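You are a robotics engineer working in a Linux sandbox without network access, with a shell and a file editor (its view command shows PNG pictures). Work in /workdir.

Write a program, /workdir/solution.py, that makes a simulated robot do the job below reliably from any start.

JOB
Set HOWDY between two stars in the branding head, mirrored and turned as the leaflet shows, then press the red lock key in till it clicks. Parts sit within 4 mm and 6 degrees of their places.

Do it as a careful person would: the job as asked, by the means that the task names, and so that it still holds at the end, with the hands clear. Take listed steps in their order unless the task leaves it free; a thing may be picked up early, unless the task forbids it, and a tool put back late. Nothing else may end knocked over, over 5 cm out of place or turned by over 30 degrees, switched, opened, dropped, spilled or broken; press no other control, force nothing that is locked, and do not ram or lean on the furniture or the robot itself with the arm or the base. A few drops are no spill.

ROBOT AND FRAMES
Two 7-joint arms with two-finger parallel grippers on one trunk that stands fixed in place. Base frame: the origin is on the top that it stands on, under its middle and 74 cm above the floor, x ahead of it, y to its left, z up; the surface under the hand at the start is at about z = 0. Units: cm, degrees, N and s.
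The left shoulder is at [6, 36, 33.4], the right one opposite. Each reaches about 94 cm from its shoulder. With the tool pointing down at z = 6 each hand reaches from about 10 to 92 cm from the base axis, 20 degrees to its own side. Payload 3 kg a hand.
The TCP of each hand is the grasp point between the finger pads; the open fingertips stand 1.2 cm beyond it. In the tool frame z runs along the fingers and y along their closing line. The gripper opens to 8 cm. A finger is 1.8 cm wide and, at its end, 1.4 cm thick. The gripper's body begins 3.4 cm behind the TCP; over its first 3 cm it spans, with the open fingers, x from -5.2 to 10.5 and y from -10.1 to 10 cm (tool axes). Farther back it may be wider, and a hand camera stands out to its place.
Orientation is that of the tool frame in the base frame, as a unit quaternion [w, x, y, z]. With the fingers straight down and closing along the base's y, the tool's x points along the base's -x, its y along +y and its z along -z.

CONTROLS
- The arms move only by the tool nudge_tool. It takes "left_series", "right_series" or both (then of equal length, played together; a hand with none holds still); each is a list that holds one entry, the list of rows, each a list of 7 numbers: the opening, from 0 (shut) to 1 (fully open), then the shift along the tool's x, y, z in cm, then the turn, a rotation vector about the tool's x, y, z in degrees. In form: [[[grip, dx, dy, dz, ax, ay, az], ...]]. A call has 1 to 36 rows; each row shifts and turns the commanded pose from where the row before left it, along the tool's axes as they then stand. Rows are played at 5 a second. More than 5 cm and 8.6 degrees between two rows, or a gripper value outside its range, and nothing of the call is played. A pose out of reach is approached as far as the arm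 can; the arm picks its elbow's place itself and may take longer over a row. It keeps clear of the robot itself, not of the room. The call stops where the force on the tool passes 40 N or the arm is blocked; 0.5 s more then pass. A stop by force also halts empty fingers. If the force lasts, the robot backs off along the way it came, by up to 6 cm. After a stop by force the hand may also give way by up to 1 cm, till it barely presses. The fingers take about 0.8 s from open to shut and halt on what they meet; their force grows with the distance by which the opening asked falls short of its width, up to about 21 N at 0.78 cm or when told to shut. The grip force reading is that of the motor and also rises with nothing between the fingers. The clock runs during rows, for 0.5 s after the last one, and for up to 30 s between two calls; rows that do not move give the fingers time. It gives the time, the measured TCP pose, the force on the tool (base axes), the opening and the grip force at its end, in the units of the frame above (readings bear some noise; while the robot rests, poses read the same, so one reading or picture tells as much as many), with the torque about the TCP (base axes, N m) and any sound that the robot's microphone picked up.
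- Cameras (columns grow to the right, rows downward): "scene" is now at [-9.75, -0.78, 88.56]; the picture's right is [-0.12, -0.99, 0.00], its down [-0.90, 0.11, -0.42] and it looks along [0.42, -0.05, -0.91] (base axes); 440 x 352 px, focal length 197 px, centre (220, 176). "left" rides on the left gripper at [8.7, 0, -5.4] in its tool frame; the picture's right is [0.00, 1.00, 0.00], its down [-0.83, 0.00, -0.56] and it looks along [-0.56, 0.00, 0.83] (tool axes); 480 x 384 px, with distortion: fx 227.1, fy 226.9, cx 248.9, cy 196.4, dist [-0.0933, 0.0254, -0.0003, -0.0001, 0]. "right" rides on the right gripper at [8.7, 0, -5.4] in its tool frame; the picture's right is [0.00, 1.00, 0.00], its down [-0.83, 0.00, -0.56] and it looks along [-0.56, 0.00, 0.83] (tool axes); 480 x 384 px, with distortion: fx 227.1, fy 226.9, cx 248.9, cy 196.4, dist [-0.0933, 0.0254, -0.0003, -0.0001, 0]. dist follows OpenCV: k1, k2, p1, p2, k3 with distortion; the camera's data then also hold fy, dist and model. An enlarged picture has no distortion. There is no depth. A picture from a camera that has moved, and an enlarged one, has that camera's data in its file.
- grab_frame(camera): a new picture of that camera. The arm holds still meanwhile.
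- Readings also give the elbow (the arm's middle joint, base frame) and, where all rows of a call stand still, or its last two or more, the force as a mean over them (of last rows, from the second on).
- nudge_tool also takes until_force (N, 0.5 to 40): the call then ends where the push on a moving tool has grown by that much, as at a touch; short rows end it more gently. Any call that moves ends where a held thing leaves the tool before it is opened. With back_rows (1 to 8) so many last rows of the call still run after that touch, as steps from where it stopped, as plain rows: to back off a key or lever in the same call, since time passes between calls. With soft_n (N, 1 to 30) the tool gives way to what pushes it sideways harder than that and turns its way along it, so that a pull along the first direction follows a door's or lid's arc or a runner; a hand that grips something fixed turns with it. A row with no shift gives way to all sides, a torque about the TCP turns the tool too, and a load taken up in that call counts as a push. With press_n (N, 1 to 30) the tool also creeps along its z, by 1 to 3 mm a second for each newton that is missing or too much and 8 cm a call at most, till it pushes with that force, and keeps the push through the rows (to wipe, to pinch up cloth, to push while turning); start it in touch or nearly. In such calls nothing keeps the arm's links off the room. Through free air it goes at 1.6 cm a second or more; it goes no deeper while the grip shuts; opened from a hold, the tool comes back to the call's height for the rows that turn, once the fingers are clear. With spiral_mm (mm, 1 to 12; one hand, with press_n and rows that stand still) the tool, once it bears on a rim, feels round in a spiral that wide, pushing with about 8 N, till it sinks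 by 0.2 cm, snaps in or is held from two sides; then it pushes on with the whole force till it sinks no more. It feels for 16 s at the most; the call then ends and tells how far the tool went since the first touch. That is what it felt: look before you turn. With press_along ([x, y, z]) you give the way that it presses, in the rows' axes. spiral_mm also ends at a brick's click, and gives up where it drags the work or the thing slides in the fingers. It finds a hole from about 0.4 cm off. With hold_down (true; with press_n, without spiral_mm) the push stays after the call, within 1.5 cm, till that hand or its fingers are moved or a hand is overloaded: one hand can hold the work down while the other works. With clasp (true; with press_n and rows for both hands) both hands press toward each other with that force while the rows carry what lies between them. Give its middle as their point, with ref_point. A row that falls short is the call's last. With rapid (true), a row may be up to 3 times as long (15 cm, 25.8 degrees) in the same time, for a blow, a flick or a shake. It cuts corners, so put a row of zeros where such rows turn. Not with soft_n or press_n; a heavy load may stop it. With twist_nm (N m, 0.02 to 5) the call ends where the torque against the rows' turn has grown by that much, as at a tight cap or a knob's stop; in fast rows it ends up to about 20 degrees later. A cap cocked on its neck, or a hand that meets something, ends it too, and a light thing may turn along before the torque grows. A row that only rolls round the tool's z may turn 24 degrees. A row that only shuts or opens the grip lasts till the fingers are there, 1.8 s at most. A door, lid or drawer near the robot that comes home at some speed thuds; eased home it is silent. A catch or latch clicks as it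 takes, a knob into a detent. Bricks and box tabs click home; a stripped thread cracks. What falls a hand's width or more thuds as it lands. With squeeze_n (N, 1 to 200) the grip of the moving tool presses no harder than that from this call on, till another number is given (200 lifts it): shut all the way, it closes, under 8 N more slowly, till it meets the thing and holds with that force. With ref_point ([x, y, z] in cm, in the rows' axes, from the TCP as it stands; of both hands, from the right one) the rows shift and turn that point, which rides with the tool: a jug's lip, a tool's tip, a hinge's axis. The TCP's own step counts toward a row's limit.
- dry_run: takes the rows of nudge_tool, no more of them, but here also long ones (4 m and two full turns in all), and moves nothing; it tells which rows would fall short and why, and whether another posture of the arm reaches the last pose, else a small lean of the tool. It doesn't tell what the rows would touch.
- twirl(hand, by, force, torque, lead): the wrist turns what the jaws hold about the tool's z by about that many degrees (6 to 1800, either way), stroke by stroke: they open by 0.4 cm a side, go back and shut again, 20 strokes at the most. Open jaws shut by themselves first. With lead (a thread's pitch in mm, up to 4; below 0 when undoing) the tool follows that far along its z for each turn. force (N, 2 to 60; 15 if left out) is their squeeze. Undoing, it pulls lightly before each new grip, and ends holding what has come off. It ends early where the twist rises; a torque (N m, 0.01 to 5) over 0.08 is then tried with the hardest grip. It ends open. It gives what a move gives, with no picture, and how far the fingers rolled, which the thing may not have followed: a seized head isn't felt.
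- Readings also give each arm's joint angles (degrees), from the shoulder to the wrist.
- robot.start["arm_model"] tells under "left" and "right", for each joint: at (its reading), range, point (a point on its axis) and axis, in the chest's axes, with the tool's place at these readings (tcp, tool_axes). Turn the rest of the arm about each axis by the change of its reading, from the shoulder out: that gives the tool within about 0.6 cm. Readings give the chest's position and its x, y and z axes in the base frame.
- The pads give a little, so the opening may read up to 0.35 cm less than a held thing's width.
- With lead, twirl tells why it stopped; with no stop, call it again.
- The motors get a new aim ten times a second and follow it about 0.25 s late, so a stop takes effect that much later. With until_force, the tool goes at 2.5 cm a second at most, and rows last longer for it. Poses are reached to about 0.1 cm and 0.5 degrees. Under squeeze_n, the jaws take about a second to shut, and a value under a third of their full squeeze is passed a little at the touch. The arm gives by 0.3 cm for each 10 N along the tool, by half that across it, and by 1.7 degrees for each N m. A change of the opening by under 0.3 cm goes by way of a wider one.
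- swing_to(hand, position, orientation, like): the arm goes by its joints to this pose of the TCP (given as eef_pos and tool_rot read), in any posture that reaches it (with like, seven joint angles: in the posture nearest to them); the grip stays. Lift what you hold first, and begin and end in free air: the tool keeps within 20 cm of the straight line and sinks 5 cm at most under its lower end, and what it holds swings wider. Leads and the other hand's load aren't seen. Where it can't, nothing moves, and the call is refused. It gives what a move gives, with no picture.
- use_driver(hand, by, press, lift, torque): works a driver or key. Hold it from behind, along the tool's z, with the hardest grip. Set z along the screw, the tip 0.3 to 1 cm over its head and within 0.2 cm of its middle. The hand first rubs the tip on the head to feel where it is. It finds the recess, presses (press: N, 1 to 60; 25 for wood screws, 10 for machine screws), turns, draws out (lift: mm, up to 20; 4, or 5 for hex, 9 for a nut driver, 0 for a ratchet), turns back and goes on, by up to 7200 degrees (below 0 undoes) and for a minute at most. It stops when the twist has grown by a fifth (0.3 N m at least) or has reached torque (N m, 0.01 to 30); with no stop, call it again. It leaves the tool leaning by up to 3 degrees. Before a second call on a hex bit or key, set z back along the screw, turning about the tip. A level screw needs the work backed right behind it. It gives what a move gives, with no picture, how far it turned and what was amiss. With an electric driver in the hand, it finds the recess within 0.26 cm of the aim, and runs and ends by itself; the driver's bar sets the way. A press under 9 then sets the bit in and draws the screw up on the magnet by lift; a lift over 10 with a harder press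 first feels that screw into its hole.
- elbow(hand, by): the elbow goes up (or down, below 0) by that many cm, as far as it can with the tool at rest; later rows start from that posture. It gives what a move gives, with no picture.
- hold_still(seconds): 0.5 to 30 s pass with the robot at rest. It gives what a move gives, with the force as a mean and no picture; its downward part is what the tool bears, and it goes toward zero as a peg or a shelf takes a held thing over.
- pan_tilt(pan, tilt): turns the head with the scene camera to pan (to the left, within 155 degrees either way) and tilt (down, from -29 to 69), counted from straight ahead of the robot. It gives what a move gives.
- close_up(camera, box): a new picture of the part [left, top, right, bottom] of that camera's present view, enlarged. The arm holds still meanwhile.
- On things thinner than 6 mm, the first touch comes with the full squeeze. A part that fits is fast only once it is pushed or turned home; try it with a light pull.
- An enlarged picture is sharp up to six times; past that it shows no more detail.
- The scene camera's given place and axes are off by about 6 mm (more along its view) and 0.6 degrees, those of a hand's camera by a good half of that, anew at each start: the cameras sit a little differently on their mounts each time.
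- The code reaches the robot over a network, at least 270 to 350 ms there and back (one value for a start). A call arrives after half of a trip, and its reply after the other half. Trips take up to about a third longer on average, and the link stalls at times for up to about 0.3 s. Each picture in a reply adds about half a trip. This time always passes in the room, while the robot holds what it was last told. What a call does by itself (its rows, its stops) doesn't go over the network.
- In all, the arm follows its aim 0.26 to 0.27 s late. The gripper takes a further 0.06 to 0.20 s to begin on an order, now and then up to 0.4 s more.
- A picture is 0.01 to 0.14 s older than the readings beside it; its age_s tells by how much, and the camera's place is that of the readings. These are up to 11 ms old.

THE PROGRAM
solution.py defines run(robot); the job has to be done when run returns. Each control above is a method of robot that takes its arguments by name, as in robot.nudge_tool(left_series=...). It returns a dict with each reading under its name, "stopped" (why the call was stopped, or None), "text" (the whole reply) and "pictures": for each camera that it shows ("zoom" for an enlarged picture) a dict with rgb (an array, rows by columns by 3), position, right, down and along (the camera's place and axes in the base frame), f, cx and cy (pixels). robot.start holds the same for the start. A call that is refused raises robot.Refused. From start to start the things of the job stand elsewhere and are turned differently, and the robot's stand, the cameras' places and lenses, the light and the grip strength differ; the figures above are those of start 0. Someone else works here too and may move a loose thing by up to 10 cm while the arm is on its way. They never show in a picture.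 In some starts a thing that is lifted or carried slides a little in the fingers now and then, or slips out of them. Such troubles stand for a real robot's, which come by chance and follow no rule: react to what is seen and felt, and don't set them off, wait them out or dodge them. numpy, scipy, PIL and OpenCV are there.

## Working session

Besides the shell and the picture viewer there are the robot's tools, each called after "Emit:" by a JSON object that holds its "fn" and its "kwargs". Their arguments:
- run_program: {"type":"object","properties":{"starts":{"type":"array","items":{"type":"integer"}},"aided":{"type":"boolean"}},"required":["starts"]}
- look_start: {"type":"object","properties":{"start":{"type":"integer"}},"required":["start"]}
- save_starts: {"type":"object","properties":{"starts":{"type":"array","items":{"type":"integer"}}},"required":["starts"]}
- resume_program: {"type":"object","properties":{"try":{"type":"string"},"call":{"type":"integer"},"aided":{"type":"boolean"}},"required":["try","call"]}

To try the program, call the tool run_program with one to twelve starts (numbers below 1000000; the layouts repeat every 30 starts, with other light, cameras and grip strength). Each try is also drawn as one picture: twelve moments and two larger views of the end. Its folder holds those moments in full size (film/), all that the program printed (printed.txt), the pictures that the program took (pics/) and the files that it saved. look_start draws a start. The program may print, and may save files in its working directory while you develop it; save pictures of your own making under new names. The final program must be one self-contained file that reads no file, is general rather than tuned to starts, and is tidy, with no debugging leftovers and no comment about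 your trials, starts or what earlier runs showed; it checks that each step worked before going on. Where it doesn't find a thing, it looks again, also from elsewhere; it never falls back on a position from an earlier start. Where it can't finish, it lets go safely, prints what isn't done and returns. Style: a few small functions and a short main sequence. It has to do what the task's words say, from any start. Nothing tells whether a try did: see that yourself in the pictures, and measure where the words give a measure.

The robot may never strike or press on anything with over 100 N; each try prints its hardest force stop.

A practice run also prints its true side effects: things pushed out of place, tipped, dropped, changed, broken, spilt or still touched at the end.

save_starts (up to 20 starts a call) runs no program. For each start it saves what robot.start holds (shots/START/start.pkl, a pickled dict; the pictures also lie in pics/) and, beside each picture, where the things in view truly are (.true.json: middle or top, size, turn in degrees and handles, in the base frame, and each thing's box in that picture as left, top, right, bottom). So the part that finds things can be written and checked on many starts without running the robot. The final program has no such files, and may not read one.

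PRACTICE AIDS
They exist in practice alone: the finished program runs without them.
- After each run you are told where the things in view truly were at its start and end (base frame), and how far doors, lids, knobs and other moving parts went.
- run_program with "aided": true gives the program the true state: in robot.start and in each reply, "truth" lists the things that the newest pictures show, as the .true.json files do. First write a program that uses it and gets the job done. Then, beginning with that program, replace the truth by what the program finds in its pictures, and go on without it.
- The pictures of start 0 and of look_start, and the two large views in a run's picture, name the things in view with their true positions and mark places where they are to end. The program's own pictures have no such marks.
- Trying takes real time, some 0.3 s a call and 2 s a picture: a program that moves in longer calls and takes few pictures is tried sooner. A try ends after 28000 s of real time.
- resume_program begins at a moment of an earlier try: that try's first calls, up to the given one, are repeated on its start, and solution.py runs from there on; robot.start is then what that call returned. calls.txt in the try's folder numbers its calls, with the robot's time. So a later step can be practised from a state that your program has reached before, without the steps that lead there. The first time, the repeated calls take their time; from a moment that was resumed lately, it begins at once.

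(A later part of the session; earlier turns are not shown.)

View /workdir/pics/a.png

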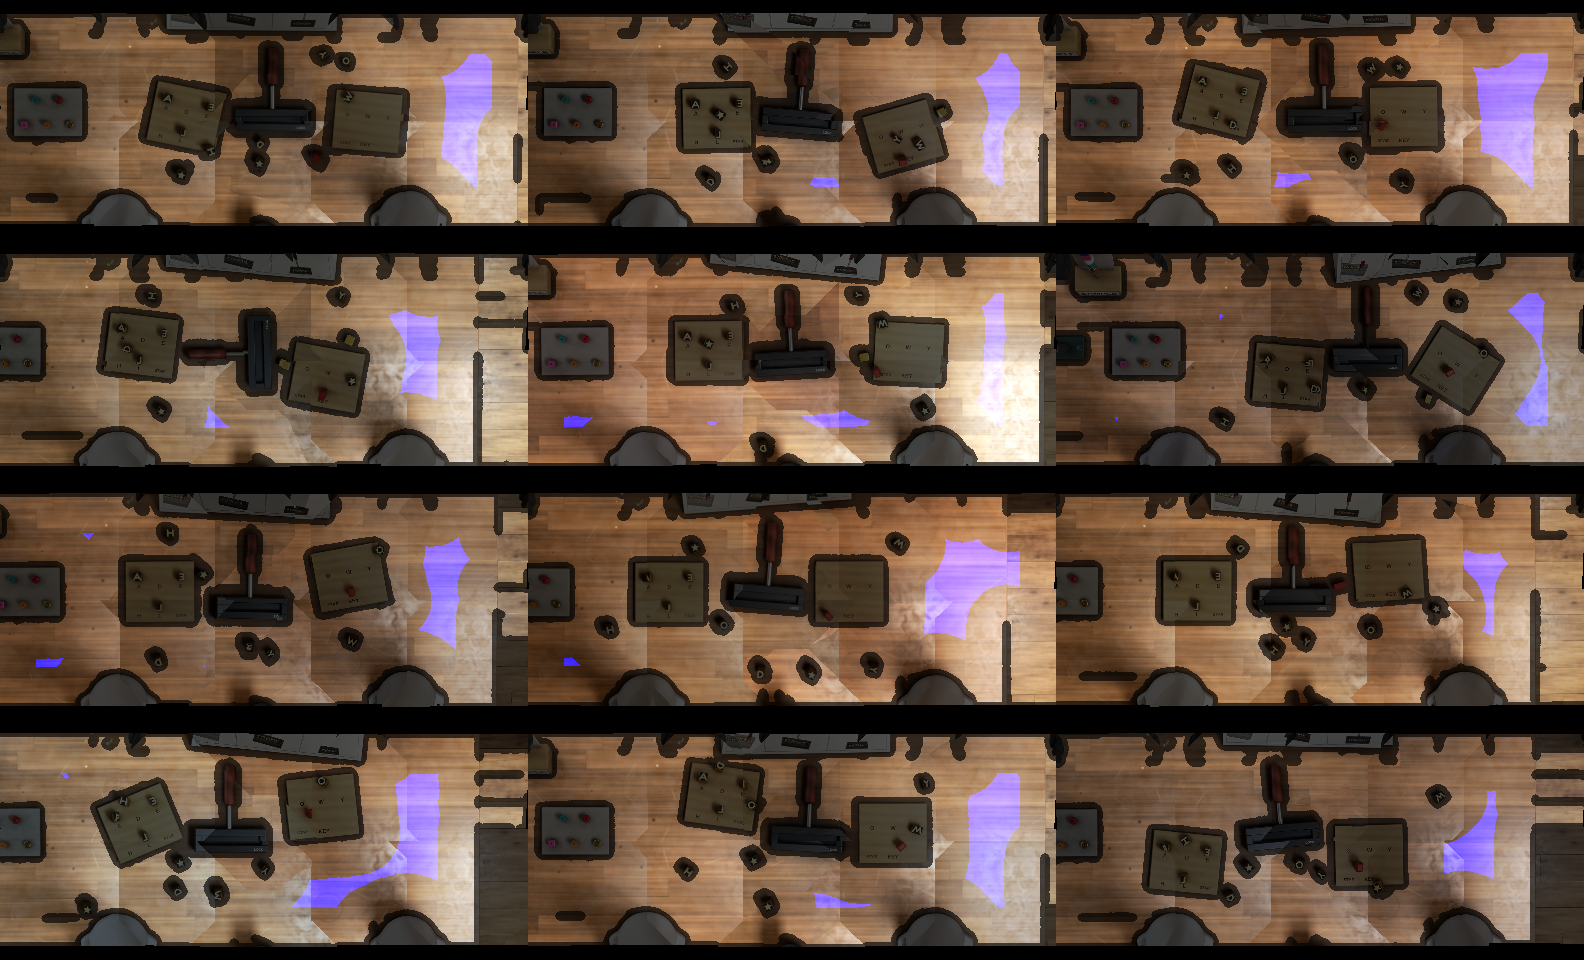

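```bash
cd /workdir && ls -la && cat p_geo.py p_arm.py
```

```text
total 15480
drwxr-xr-x  6 agent agent     4096 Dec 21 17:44 .
drwxr-xr-x 22 root  root      4096 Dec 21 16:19 ..
-rw-r--r--  1 agent agent     4071 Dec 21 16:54 cal0.pkl
-rw-r--r--  1 agent agent     2498 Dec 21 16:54 cal0.py
-rw-r--r--  1 agent agent     9792 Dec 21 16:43 collect.py
-rw-r--r--  1 agent agent     8420 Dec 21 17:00 collect_tiles.py
-rw-r--r--  1 agent agent     1336 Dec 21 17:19 dev_truth.py
-rw-r--r--  1 agent agent     3625 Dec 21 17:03 exp1.py
-rw-r--r--  1 agent agent     2967 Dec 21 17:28 exp2.py
-rw-r--r--  1 agent agent     1433 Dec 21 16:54 gl0.py
-rw-r--r--  1 agent agent     2849 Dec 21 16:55 gl1.py
-rw-r--r--  1 agent agent 15552753 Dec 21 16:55 glyph_avg.pkl
-rw-r--r--  1 agent agent      934 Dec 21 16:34 kin.py
-rw-r--r--  1 agent agent    95963 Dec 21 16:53 layouts.pkl
-rw-r--r--  1 agent agent      838 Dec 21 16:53 layouts.py
-rw-r--r--  1 agent agent     2332 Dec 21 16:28 lib0.py
-rw-r--r--  1 agent agent     7170 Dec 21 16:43 lib1.py
-rw-r--r--  1 agent agent      197 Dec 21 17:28 mk_exp.sh
-rw-r--r--  1 agent agent      668 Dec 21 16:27 mont.py
-rw-r--r--  1 agent agent    11926 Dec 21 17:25 p_arm.py
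-rw-r--r--  1 agent agent     2157 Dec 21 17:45 p_geo.py
-rw-r--r--  1 agent agent     6100 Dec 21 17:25 p_plan.py
-rw-r--r--  1 agent agent     5395 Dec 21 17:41 p_see.py
-rw-r--r--  1 agent agent     4083 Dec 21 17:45 p_survey.py
-rw-r--r--  1 agent agent     3100 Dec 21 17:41 p_things.py
drwxr-xr-x  2 agent agent     4096 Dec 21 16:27 pics
drwxr-xr-x 42 agent agent     4096 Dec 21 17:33 runs
drwxr-xr-x 32 agent agent     4096 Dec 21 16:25 shots
-rw-r--r--  1 agent agent      725 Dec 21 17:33 solution.py
drwxr-xr-x  3 agent agent     4096 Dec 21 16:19 start0
-rw-r--r--  1 agent agent     1241 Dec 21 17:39 t_cal.py
-rw-r--r--  1 agent agent      293 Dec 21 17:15 t_ik.py
-rw-r--r--  1 agent agent      473 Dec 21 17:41 t_lib.py
-rw-r--r--  1 agent agent     1167 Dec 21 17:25 t_plan.py
-rw-r--r--  1 agent agent     1331 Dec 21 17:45 t_survey.py
-rw-r--r--  1 agent agent     1410 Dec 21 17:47 t_x.py
-rw-r--r--  1 agent agent      622 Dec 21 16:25 tools_list.py
-rw-r--r--  1 agent agent      754 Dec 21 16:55 tri.py
-rw-r--r--  1 agent agent      822 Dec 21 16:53 vis0.py
-rw-r--r--  1 agent agent      838 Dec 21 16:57 vis1.py
"""Set the stars and HOWDY in the branding head in the leaflet's order, then press the key home.

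Lengths are in cm and angles in degrees. A frame is a 4 x 4 pose in the robot's base frame.
"""
from dataclasses import dataclass
from functools import cache
from itertools import product

import cv2
import numpy as np
from numpy.lib.stride_tricks import sliding_window_view
from numpy.linalg import inv, norm
from scipy.ndimage import distance_transform_edt, label
from scipy.optimize import least_squares
from scipy.spatial.transform import Rotation

RANDOM = np.random.default_rng(0)


class Setback(Exception):
    """A step did not work out."""


# ---------------------------------------------------------------- geometry

def shift(x=0, y=0, z=0):
    frame = np.eye(4)
    frame[:3, 3] = x, y, z
    return frame


def motion(six):
    """The frames for shifts and rotation vectors, given as rows of six numbers."""
    six = np.asarray(six, float)
    frames = np.tile(np.eye(4), six.shape[:-1] + (1, 1))
    frames[..., :3, :3] = Rotation.from_rotvec(six[..., 3:], degrees=True).as_matrix()
    frames[..., :3, 3] = six[..., :3]
    return frames


def turn(axis, degrees):
    return motion(np.eye(6)[3 + 'xyz'.index(axis)] * degrees)


def gap(start, goal):
    """The shift and the rotation vector from one frame to another, in the first one's axes."""
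    step = inv(start) @ goal
    return step[:3, 3], Rotation.from_matrix(step[:3, :3]).as_rotvec(degrees=True)


def apply(frames, points):
    return np.asarray(points) @ np.swapaxes(frames[..., :3, :3], -1, -2) + frames[..., None, :3, 3]


def lattice(*values):
    return np.array(list(product(*map(np.atleast_1d, values))), float)


def box_distance(points, frame, size):
    beyond = np.abs((points - frame[:3, 3]) @ frame[:3, :3]) - np.divide(size, 2)
    return norm(np.maximum(beyond, 0), axis=-1) + np.minimum(beyond.max(-1), 0)


def tool_axes(yaw, lean=0):
    """Fingers down, leaning about their closing line; a lean above 0 raises the camera."""
    return turn('z', yaw) @ turn('y', lean + 180)


def yaw_of(frame):
    return np.degrees(np.arctan2(frame[1, 0], frame[0, 0]))


# ---------------------------------------------------------------- arms

FINGERTIP = 1.23
HOVER = 9.0
FLOOR = 6.5
HAND = np.vstack([lattice((-3, 3), np.linspace(-10.1, 10.1, 9), (-3.4, -7)),
                  lattice(-5.2, (-3, 0, 3), (-4.45, -8)),
                  lattice(9.2, (-2.5, 0, 2.5), -5), lattice(11.2, (-2.5, 0, 2.5), (-7.8, -10))])
HAND_BALLS = np.vstack([lattice(0, (-7, -2.4, 2.4, 7), -7, 4), lattice(0, (-2, 2), -1, 2.6),
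                        [(8.7, 0, -7.5, 3.5), (-3, 0, -6.5, 3)], lattice(0, 0, (-13, -19, -25), 5)])
RADII = np.r_[9.5, 7, 7, 6.3, 6.3, 6.5, 6.3, 6.3, 6.5, 6, 5.3, 5.3, HAND_BALLS[:, 3]]
# Postures to start the search from: elbow up, elbow to either side, wrist turned over either way.
SEEDS = np.array([(0, 25, 0, 120, 0, 40, 0), (70, 25, -70, 120, 0, 40, 0), (-70, 25, 70, 120, 0, 40, 0),
                  (0, 17, 0, 160, 143, 0, 0), (0, 17, 0, 160, -143, 0, 0)], float)


def strain(value, least, ample):
    """A cost that is 0 from an ample value on, 1 at the least one and endless below that."""
    return np.where(value < least, np.inf, np.maximum((ample - value) / (ample - least), 0) ** 2)


class Chain:
    """The kinematics of one arm, for many postures at once."""

    def __init__(self, start, name):
        model = start['arm_model'][name]
        self.at = np.array(model['at'])
        self.low, self.high = np.transpose(model['range'])
        self.points = np.array(model['point']) + start['chest position']
        self.axes = model['axis'] / norm(model['axis'], axis=1, keepdims=True)
        self.tip = shift(*np.add(model['tcp'], start['chest position']))
        self.tip[:3, :3] = Rotation.from_matrix(np.transpose(model['tool_axes'])).as_matrix()
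        self.screws = np.zeros((7, 4, 4))
        self.screws[:, :3, :3] = np.cross(np.eye(3), self.axes[:, None])
        self.screws[:, :3, 3] = np.cross(self.points, self.axes)

    def forward(self, joints):
        """The tool's frame, a point on each joint's axis, and the axes."""
        angles = np.radians(joints - self.at)[..., None, None]
        links = np.eye(4) + np.sin(angles) * self.screws + (1 - np.cos(angles)) * (self.screws @ self.screws)
        for k in range(1, 7):
            links[:, k] = links[:, k - 1] @ links[:, k]
        points = apply(links, self.points[:, None])[:, :, 0]
        return links[:, 6] @ self.tip, points, (links[..., :3, :3] @ self.axes[..., None])[..., 0]

    def balls(self, joints):
        """The centres of the balls of RADII that cover the arm, from its foot to its hand."""
        tool, points, axes = self.forward(joints)
        shoulder, arm, elbow, _, wrist = np.swapaxes(points[:, 1:6], 0, 1)
        along = axes[:, 4] * np.sign((axes[:, 4] * (wrist - elbow)).sum(1, keepdims=True))
        hinge, knee, knuckle = 6.8 * axes[:, 1], 5 * axes[:, 3], 8 * axes[:, 5]
        links = [shoulder - (1.5, 0, 30), shoulder - (0, 0, 21), shoulder - (0, 0, 11) - hinge / 3,
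                 shoulder + hinge, shoulder - hinge, (shoulder + arm) / 2, elbow + knee, elbow - knee,
                 wrist - 24 * along, wrist - 11 * along + knuckle * 0.7, wrist + knuckle, wrist]
        return np.hstack([np.stack(links, 1), apply(tool, HAND_BALLS[:, :3])])

    def room(self, joints):
        return np.minimum(joints - self.low, self.high - joints).min(-1)

    def aim(self, goals, seeds):
        """The seed postures, with the first and the last joint turned toward the goals."""
        out = goals[:, :2, 3] - 20 * goals[:, :2, 2] - self.points[0, :2]
        joints = seeds.copy()
        joints[:, 0] += np.sign(self.axes[0, 2]) * np.degrees(np.arctan2(out[:, 1], out[:, 0]))
        tool, _, axes = self.forward(joints)
        side = np.cross(tool[:, :3, 1], goals[:, :3, 1]) * axes[:, 6]
        joints[:, 6] = np.degrees(np.arctan2(side.sum(1), (tool[:, :3, 1] * goals[:, :3, 1]).sum(1)))
        return joints

    def solve(self, goals, joints):
        """Postures near the given ones that reach the goals, and their room to the joints' limits."""
        joints, middle = joints.copy(), (self.low[6] + self.high[6]) / 2
        for ease in np.r_[np.zeros(4), np.full(12, 0.5), np.zeros(3)]:
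            joints[:, 6] = (joints[:, 6] - middle + 180) % 360 + middle - 180
            tool, points, axes = self.forward(joints)
            twist = np.cross(tool[:, :3, :3], goals[:, :3, :3], axis=1).sum(2) / 2
            error = np.hstack([goals[:, :3, 3] - tool[:, :3, 3], 30 * twist])[..., None]
            effect = np.radians(np.dstack([np.cross(axes, tool[:, None, :3, 3] - points), 30 * axes]))
            jacobian = np.swapaxes(effect, 1, 2)
            away = ease * (np.maximum(self.low + 20 - joints, 0) + np.minimum(self.high - 20 - joints, 0))
            need = error - jacobian @ away[..., None]
            step = (effect @ np.linalg.solve(jacobian @ effect + 5e-4 * np.eye(6), need))[..., 0] + away
            joints += step / np.maximum(1, np.abs(step).max(1, keepdims=True) / 25)
        facing = (tool[:, :3, :3] * goals[:, :3, :3]).sum((1, 2)) > 2.9
        return joints, np.where(facing & (norm(error[..., 0], axis=1) < 0.2), self.room(joints), -99)


class Arm:
    """One arm with its gripper and its camera. It moves only while the other one is parked."""

    def __init__(self, robot, name, walls):
        self.robot, self.name, self.walls, self.state = robot, name, walls, robot.start
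        self.chain = Chain(robot.start, name)
        self.side = np.sign(self.chain.points[0, 1])
        self.lens = robot.start['pictures'][name]
        self.mount = inv(self.tcp) @ given_frame(self.lens)
        self.opening, self.other = 8.0, None
        self.home = np.array([100 * self.side * np.sign(self.chain.axes[0, 2]), -25, 0, 125, 0, 70, 0])

    def read(self, what):
        return np.array(self.state[f'{self.name}_{what}'])

    @property
    def joints(self):
        return self.read('joint angles')

    @property
    def tcp(self):
        frame = shift(*self.read('eef_pos'))
        frame[:3, :3] = Rotation.from_quat(np.roll(self.read('tool_rot'), -1)).as_matrix()
        return frame

    def clearance(self, joints, floor=FLOOR, other=None):
        """How far the arm keeps from a level floor, the tall things, its own foot and the other arm."""
        balls = self.chain.balls(joints)
        theirs = self.other.chain.balls((self.other.home if other is None else other)[None])
        gaps = [balls[:, 5:, 2] - RADII[5:] - floor, balls[:, 5:12, 2] - RADII[5:12]]
        gaps += [box_distance(balls[:, 5:], *box) - RADII[5:] for box in self.walls]
        for first, near in ((9, balls[:, :6]), (5, theirs)):
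            apart = norm(balls[:, first:, None] - near[:, None], axis=-1) - RADII[:near.shape[1]]
            gaps.append(apart.min(2) - RADII[first:])
        return np.hstack(gaps).min(1)

    def postures(self, goals, rise=0, seeds=len(SEEDS)):
        """The best posture at each goal, or so high above it that the tool can sink to it, and its cost."""
        tried = np.repeat(goals, seeds, 0)
        joints = self.chain.aim(tried, np.tile(SEEDS[:seeds], (len(goals), 1)))
        cost = np.zeros(len(tried))
        for height in (0, rise / 2, rise) if rise else (0,):
            live = np.isfinite(cost)
            if live.any():
                joints[live], room = self.chain.solve(shift(z=height) @ tried[live], joints[live])
                clear = self.clearance(joints[live], FLOOR if height == rise else -9)
                cost[live] = np.maximum(cost[live], 2 * strain(room, 5, 20) + strain(clear, 0, 2))
        cost += np.abs(joints[:, [2, 4]]).sum(1) / 150 + np.abs(joints - self.joints).sum(1) / 800
        best = cost.reshape(-1, seeds).argmin(1) + seeds * np.arange(len(goals))
        return joints[best], cost[best]

    def route(self, start, goal):
        """Postures that lead to the goal with nothing in the way, or None."""
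        def clearance(joints):
            return self.clearance(joints, other=self.other.joints)

        def passable(a, b):
            return clearance(np.linspace(a, b, 2 + int(np.abs(b - a).max() / 2))).min() > least

        least = min(0, *clearance(np.array([start, goal]))) - 0.2
        if passable(start, goal):
            return [goal]
        for spread in (8, 16, 30, 50):
            vias = start + RANDOM.random((300, 1)) * (goal - start) + RANDOM.normal(0, spread, (300, 7))
            vias = vias[(self.chain.room(vias) > 8) & (clearance(vias) > least + 2)]
            for via in sorted(vias, key=lambda via: norm(via - start) + norm(via - goal))[:40]:
                if passable(start, via) and passable(via, goal):
                    return [via, goal]
        return None

    def swing(self, goal):
        """Go to a posture by the joints, round whatever is in the way."""
        if goal is not self.home and np.abs(self.other.joints - self.other.home).max() > 15:
            self.other.swing(self.other.home)
        route = self.route(self.joints, goal)
        if route is None and goal is not self.home:
            self.swing(self.home)
            route = self.route(self.joints, goal)
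        if route is None:
            raise Setback(f'no free way for the {self.name} arm')
        for end in route:
            legs = int(np.ceil(np.abs((end - self.joints) / (60, 60, 60, 60, 60, 60, 120)).max()))
            for posture in np.linspace(self.joints, end, legs + 1)[1:]:
                tool = self.chain.forward(posture[None])[0][0]
                self.call('swing_to', hand=self.name, position=tool[:3, 3].tolist(), like=posture.tolist(),
                          orientation=np.roll(Rotation.from_matrix(tool[:3, :3]).as_quat(), 1).tolist())
                if self.state['stopped']:
                    raise Setback(self.state['stopped'])

    def call(self, control, **arguments):
        try:
            self.state = getattr(self.robot, control)(**arguments)
        except self.robot.Refused as refusal:
            raise Setback(f'{control} was refused: {refusal}') from None

    def move(self, goal, step=3.0, **options):
        """Go straight to a frame in rows of that length. Tells whether nothing stopped the tool."""
        way, twist = gap(self.tcp, goal)
        count = min(33, int(np.ceil(max(norm(way) / step, norm(twist) / 6, 1))))
        back = Rotation.from_rotvec(-twist / count, degrees=True).as_matrix()
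        rows = [[*np.linalg.matrix_power(back, k) @ way / count, *twist / count] for k in range(count)]
        self.play(rows + [[0] * 6] * 2, **options)
        return not self.state['stopped']

    def play(self, rows, **options):
        series = [[[self.opening / 8, *map(float, row)] for row in rows]]
        self.call('nudge_tool', **{f'{self.name}_series': series}, **options)

    def settle(self, goal, within=0.06):
        """Go to a frame and correct what is left over."""
        for _ in range(4):
            self.move(goal, until_force=8)
            way, twist = gap(self.tcp, goal)
            if self.state['stopped'] or norm(way) < within and norm(twist) < 0.6:
                break
        if norm(way) > 0.4 or norm(twist) > 2:
            raise Setback(f'the {self.name} hand stopped short')

        self.opening = opening
        self.play([[0] * 6] * 2)
        return float(self.read('gripper_width'))

    def look(self, target, size):
        """An enlarged picture, about so many cm wide, of a point."""
        whole = View(self.lens, self.tcp, self.mount)
        depth = apply(inv(whole.frame), [target])[0, 2]
        half = np.clip(size / 2 * whole.focal[0] / depth, 40, 240) * np.array([1, 0.8])
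        middle = np.clip(whole.project(target), half, self.lens['rgb'].shape[1::-1] - half)
        box = np.round([*middle - half, *middle + half]).astype(int).tolist()
        return View(self.robot.close_up(camera=self.name, box=box)['pictures']['zoom'], self.tcp, self.mount)
```

```bash
cd /workdir && cat p_things.py p_see.py p_survey.py
```

```text
# ---------------------------------------------------------------- the things of the job

ORDER = ('star', 'Y', 'D', 'W', 'O', 'H', 'star', 'key')
WIDTHS = dict(star=2.15, Y=1.45, D=1.6, W=2.4, O=1.9, H=1.75, A=2.05, E=1.3, L=1.2, key=1.4)
SYMMETRIC = ('O', 'H', 'key')
HEAD = np.array([18, 5.6, 2.6])
CHANNEL = np.array([15, 2.12, 1.0])
CORNERS = np.array([(1, 1), (-1, 1), (-1, -1), (1, -1)])
BOARD_TOP = 0.8
PLAY = 1.0
MAP_CORNER, MAP_SCALE, MAP_SHAPE = np.array([2, -66]), 4, (240, 528)


@dataclass(eq=False)
class Part:
    """A type or the key. Its frame is at its middle, with z to its face and y to the top of its letter."""
    kind: str
    frame: np.ndarray

    @property
    def size(self):
        return np.array([WIDTHS[self.kind], 2.0, 3.4 if self.kind == 'key' else 2.3])

    def span(self, direction):
        return np.abs(direction) @ self.size


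class Bench:
    """What is known of the table. The head's frame is under its middle, with x to LOCK and y to the handle."""

    def __init__(self, robot):
        self.walls = [(shift(-2, 0, 50), (16, 14, 100))]
        self.arms = left, right = [Arm(robot, name, self.walls) for name in ('left', 'right')]
        left.other, right.other = right, left
        self.head, self.loose, self.seated = None, [], []
        self.clutter = np.zeros(MAP_SHAPE)

    def slots(self, part):
        """The frames in which the part is the next one in the row."""
        start = sum(WIDTHS[kind] for kind in ORDER[:len(self.seated)]) - CHANNEL[0] / 2
        slot = self.head @ shift(start + part.size[0] / 2, 0, HEAD[2] - CHANNEL[2] + part.size[2] / 2)
        return np.array([slot, slot @ turn('z', 180)] if part.kind in SYMMETRIC else [slot])

    def low_boxes(self, but):
        """The head, its handle, the row of types in it and the loose parts, as frames and sizes."""
        row = sum(WIDTHS[kind] for kind in self.seated)
        boxes = [(self.head @ shift(z=HEAD[2] / 2), HEAD), (self.head @ shift(0, 10.4, 1.35), (2.7, 15.2, 2.7))]
        boxes += [(self.head @ shift((row - CHANNEL[0]) / 2, 0, 2.7), (row, HEAD[1], 2.1))] if row else []
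        return boxes + [(part.frame, part.size) for part in self.loose if part is not but]

    def free_radius(self, points):
        """How far the table is bare round these points."""
        cells = np.clip((points[..., :2] - MAP_CORNER) * MAP_SCALE, 0, np.subtract(MAP_SHAPE, 1)).astype(int)
        return self.clutter[cells[..., 0], cells[..., 1]]

    def free_spots(self):
        """The middles of the largest bare pieces of table, each with its radius."""
        spots = lattice(range(18, 52), self.head[1, 3] + np.arange(-50, 46), 0)
        radii = np.min([self.free_radius(spots)] + [box_distance(spots, *box) for box in self.walls]
                       + [box_distance(spots, *box) for box in self.low_boxes(None)], 0)
        found = []
        while radii.max() > 4 and len(found) < 8:
            best = radii.argmax()
            found.append((*spots[best, :2], radii[best]))
            radii[norm(spots - spots[best], axis=1) < 10] = 0
        return found


# ---------------------------------------------------------------- pictures

def given_frame(picture):
    frame = shift(*picture['position'])
    axes = np.column_stack([picture[axis] for axis in ('right', 'down', 'along')])
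    frame[:3, :3] = Rotation.from_matrix(axes).as_matrix()
    return frame


def blur(image, pixels):
    return cv2.GaussianBlur(image, (0, 0), pixels)


def sample(image, pixels):
    return cv2.remap(image, pixels.astype(np.float32), None, cv2.INTER_LINEAR, borderMode=cv2.BORDER_REPLICATE)


class View:
    """A picture with its camera's frame. Its tones are lightness, redness and yellowness on a log scale."""

    def __init__(self, picture, correction):
        self.picture, self.frame = picture, given_frame(picture) @ correction
        self.eye, self.focal = self.frame[:3, 3], picture['f']
        self.centre = np.array([picture['cx'], picture['cy']]) - 0.5
        self.grey = picture['rgb'][..., :2].mean(2).astype(np.float32)
        red, green, blue = cv2.split(np.log(picture['rgb'].astype(np.float32) + 10))
        self.tones = cv2.merge([green, red - green, green - blue])

    def project(self, points):
        local = (points - self.eye) @ self.frame[:3, :3]
        return self.centre + self.focal * local[..., :2] / np.maximum(local[..., 2:], 0.1)

    def inset(self, points):
        """How many pixels the points lie inside the picture's border."""
        pixels = self.project(points)
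        return np.minimum(pixels, self.grey.shape[::-1] - pixels).min(-1)

    def meet(self, pixel, height):
        """The point at that height which a pixel shows."""
        ray = self.frame[:3, :3] @ [*(pixel - self.centre) / self.focal, 1]
        return self.eye + ray * (height - self.eye[2]) / ray[2]

    def scale(self, point):
        """Pixels to a cm at a point."""
        return self.focal / ((point - self.eye) @ self.frame[:3, 2])

    def flatten(self, plane, size, scale):
        """The lightness of a square of the plane's x and y, seen straight on; rows run along y."""
        steps = (np.arange(size) - (size - 1) / 2) / scale
        points = apply(plane, np.dstack([*np.meshgrid(steps, steps), np.zeros((size, size))]))
        return sample(blur(self.grey, 0.4 * self.scale(plane[:3, 3]) / scale), self.project(points))


# ---------------------------------------------------------------- faces of the types

ROUND = np.column_stack([np.cos(np.linspace(0, 2 * np.pi, 41)), np.sin(np.linspace(0, 2 * np.pi, 41))])
TOP = 0.673
STROKES = dict(
    Y=[[(-0.463, TOP), (0, 0), (0.463, TOP)], [(0, 0), (0, -TOP)]],
    D=[[(0.539, TOP), *ROUND[10:31] * (0.654, TOP) + (0.115, 0), (0.539, -TOP), (0.539, TOP)]],
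    W=[[(-0.938, TOP), (-0.47, -TOP), (0, 0.4), (0.47, -TOP), (0.938, TOP)]],
    O=[ROUND * (0.687, TOP)],
    H=[[(-0.614, TOP), (-0.614, -TOP)], [(0.614, TOP), (0.614, -TOP)], [(-0.614, 0), (0.614, 0)]],
    A=[[(-0.76, -TOP), (0, TOP), (0.76, -TOP)], [(-0.5, -0.22), (0.5, -0.22)]],
    E=[[(-0.39, TOP), (0.39, TOP), (0.39, -TOP), (-0.39, -TOP)], [(0.39, 0), (-0.23, 0)]],
    L=[[(0.339, TOP), (0.339, -TOP), (-0.339, -TOP)]],
    star=[])
STAR = ROUND[:40:4, ::-1] * np.tile([[0.928], [0.446]], (5, 1)) - (0, 0.087)
FACE_SIZE, FACE_SCALE = 37, 12


def draw_face(kind, angle=0, scale=120, size=370):
    """A type's face, turned by an angle: its letter and its whole area, each as a picture of 0 and 1."""
    def pixels(points):
        return np.round(np.array(points) @ turn('z', angle)[:2, :2].T * scale + (size - 1) / 2).astype(np.int32)

    letter, area = np.zeros((2, size, size), np.float32)
    cv2.polylines(letter, [pixels(stroke) for stroke in STROKES[kind]], False, 1, round(0.3 * scale))
    cv2.fillPoly(letter, [pixels(STAR)], float(kind == 'star'))
    cv2.fillPoly(area, [pixels(CORNERS * (WIDTHS[kind] / 2 - 0.08, 0.92))], 1)
    return letter, area


@cache
def face_patterns(step):
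    """For every kind and every so many degrees: the label, the letter's pattern and the face's area."""
    labels = list(product(STROKES, range(0, 360, step)))
    small = np.array([[cv2.resize(image, (FACE_SIZE, FACE_SIZE), interpolation=cv2.INTER_AREA)
                       for image in draw_face(*label)] for label in labels])
    areas = (small[:, 1] > 0.5).reshape(len(labels), -1).astype(np.float32)
    letters = np.array([blur(letter, 0.6).ravel() for letter in small[:, 0]])
    letters = (letters - (letters * areas).sum(1, keepdims=True) / areas.sum(1, keepdims=True)) * areas
    return labels, letters / norm(letters, axis=1, keepdims=True), areas


def read_face(view, plane, reach, step=10):
    """The type whose face lies in the plane within reach of its middle, and how well it matches."""
    labels, letters, areas = face_patterns(step)
    slack = round(reach * FACE_SCALE)
    flat = view.flatten(plane, FACE_SIZE + 2 * slack, FACE_SCALE)
    patches = sliding_window_view(flat, (FACE_SIZE, FACE_SIZE)).reshape(-1, FACE_SIZE ** 2)
    count, sums = areas.sum(1), patches @ areas.T
    spread = patches ** 2 @ areas.T - sums ** 2 / count
    scores = patches @ letters.T / np.sqrt(spread + 0.02 * sums ** 2 / count + count)
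    place, label = np.unravel_index(scores.argmax(), scores.shape)
    y, x = (np.array(divmod(place, 2 * slack + 1)) - slack) / FACE_SCALE
    kind, angle = labels[label]
    return Part(kind, plane @ shift(x, y, -1.12) @ turn('z', angle)), scores.max()


# ---------------------------------------------------------------- survey of the table

def map_cells(height):
    return np.dstack([*np.indices(MAP_SHAPE) / MAP_SCALE + MAP_CORNER[:, None, None], np.full(MAP_SHAPE, height)])


def mosaic(views, images, height):
    """A map of the table at a height, each cell from the picture that has it nearest to its middle."""
    cells = map_cells(height)
    insets = np.array([view.inset(cells) for view in views])
    layers = np.array([sample(image, view.project(cells)) for view, image in zip(views, images)])
    return layers[(insets.argmax(0), *np.indices(MAP_SHAPE))] * (insets.max(0) > 0)[..., None]


def find_shape(tones, patches, angles):
    """The frame on a map at which rectangles (x, y, length, width, weights of the tones) fit best."""
    best, half = (-np.inf, None), 26 * MAP_SCALE
    padded = cv2.copyMakeBorder(tones, half, half, half, half, cv2.BORDER_CONSTANT)
    for angle in angles:
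        pattern = np.zeros((2 * half + 1, 2 * half + 1, 3), np.float32)
        for x, y, length, width, weights in patches:
            corners = ((x, y) + CORNERS * (length, width) / 2) @ turn('z', angle)[:2, :2].T
            cv2.fillPoly(pattern, [np.round(corners[:, ::-1] * MAP_SCALE + half).astype(np.int32)], weights)
        scores = cv2.matchTemplate(padded, pattern, cv2.TM_CCORR) / np.abs(pattern).sum()
        cell = np.unravel_index(scores.argmax(), scores.shape)
        if scores.max() > best[0]:
            best = scores.max(), shift(*MAP_CORNER + np.divide(cell, MAP_SCALE)) @ turn('z', angle)
    return best[::-1]


def level_tones(view):
    return blur(view.tones, 1.2) - np.median(view.tones[::4, ::4], (0, 1))


def find_head(views):
    """The head is a dark block with a red handle."""
    tones = np.clip(mosaic(views, map(level_tones, views), HEAD[2]), -0.4, 0.4)
    shape = [(0, 0, 20.4, 8, (0, 1, 1)), (0, 0, *HEAD[:2], (0, -0.6, -0.6)), (0, 13.2, 2.4, 9, (0, 2, 0))]
    rough, _ = find_shape(tones, shape, range(0, 360, 15))
    return find_shape(tones, shape, yaw_of(rough) + np.arange(-8, 9, 2))


def find_leaflet(views):
    """The middle of the front edge of the leaflet, which is pale and stands at the back."""
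    tones = np.clip(mosaic(views, map(level_tones, views), 0), -0.5, 0.5)
    tones[:(42 - MAP_CORNER[0]) * MAP_SCALE] = 0
    shape = [(0, 0.3, 48, 3.6, (-0.5, 1, 0)), (0, 1.1, 42, 2, (0.5, -1, 0))]
    return find_shape(tones, shape, range(-106, -73, 2))


def larger_than(mask, area):
    """The connected pieces of a map that cover more than so many square cm."""
    pieces, _ = label(mask)
    return mask & (np.bincount(pieces.ravel()) > area * MAP_SCALE ** 2)[pieces]


def bare_table(views):
    """A map of how far each cell is from any sharp edge, with boards and the like filled in."""
    slopes = np.full(MAP_SHAPE, -1.0)
    for view in views:
        smooth = blur(view.tones, 1.6) * np.float32((1, 2.5, 1.5))
        slope = cv2.dilate(np.hypot(*np.gradient(smooth, axis=(0, 1))).max(2), np.ones((3, 3)))
        cells = map_cells(BOARD_TOP)
        slopes = np.maximum(slopes, np.where(view.inset(cells) > 0, sample(slope, view.project(cells)), -1))
    taken = larger_than((slopes > 0.05) | (slopes < 0), 2.5)
    table = larger_than(distance_transform_edt(~taken) > MAP_SCALE, 300)
    return distance_transform_edt(np.pad(table, 1))[1:-1, 1:-1] / MAP_SCALE + table


def spots(view):
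    """Points at which something of a type's size stands out, each with its excess of the three tones."""
    middle = view.meet(np.array(view.grey.shape[::-1]) / 2, 2)
    scale = view.scale(middle)
    coded = np.clip(128 + 60 * level_tones(view), 0, 255).astype(np.uint8)
    excess = (coded.astype(np.float32) - cv2.medianBlur(coded, round(3 * scale) * 2 + 1)) / 60
    odd = blur(norm(excess * np.float32((0.6, 1.5, 1.5)), axis=2), 0.55 * scale)
    peaks = np.argwhere((odd == cv2.dilate(odd, np.ones((round(2 * scale),) * 2))) & (odd > 0.16))
    excess = blur(excess, 0.45 * scale)
    return [(view.meet(peak[::-1], 2), excess[tuple(peak)]) for peak in peaks]
```

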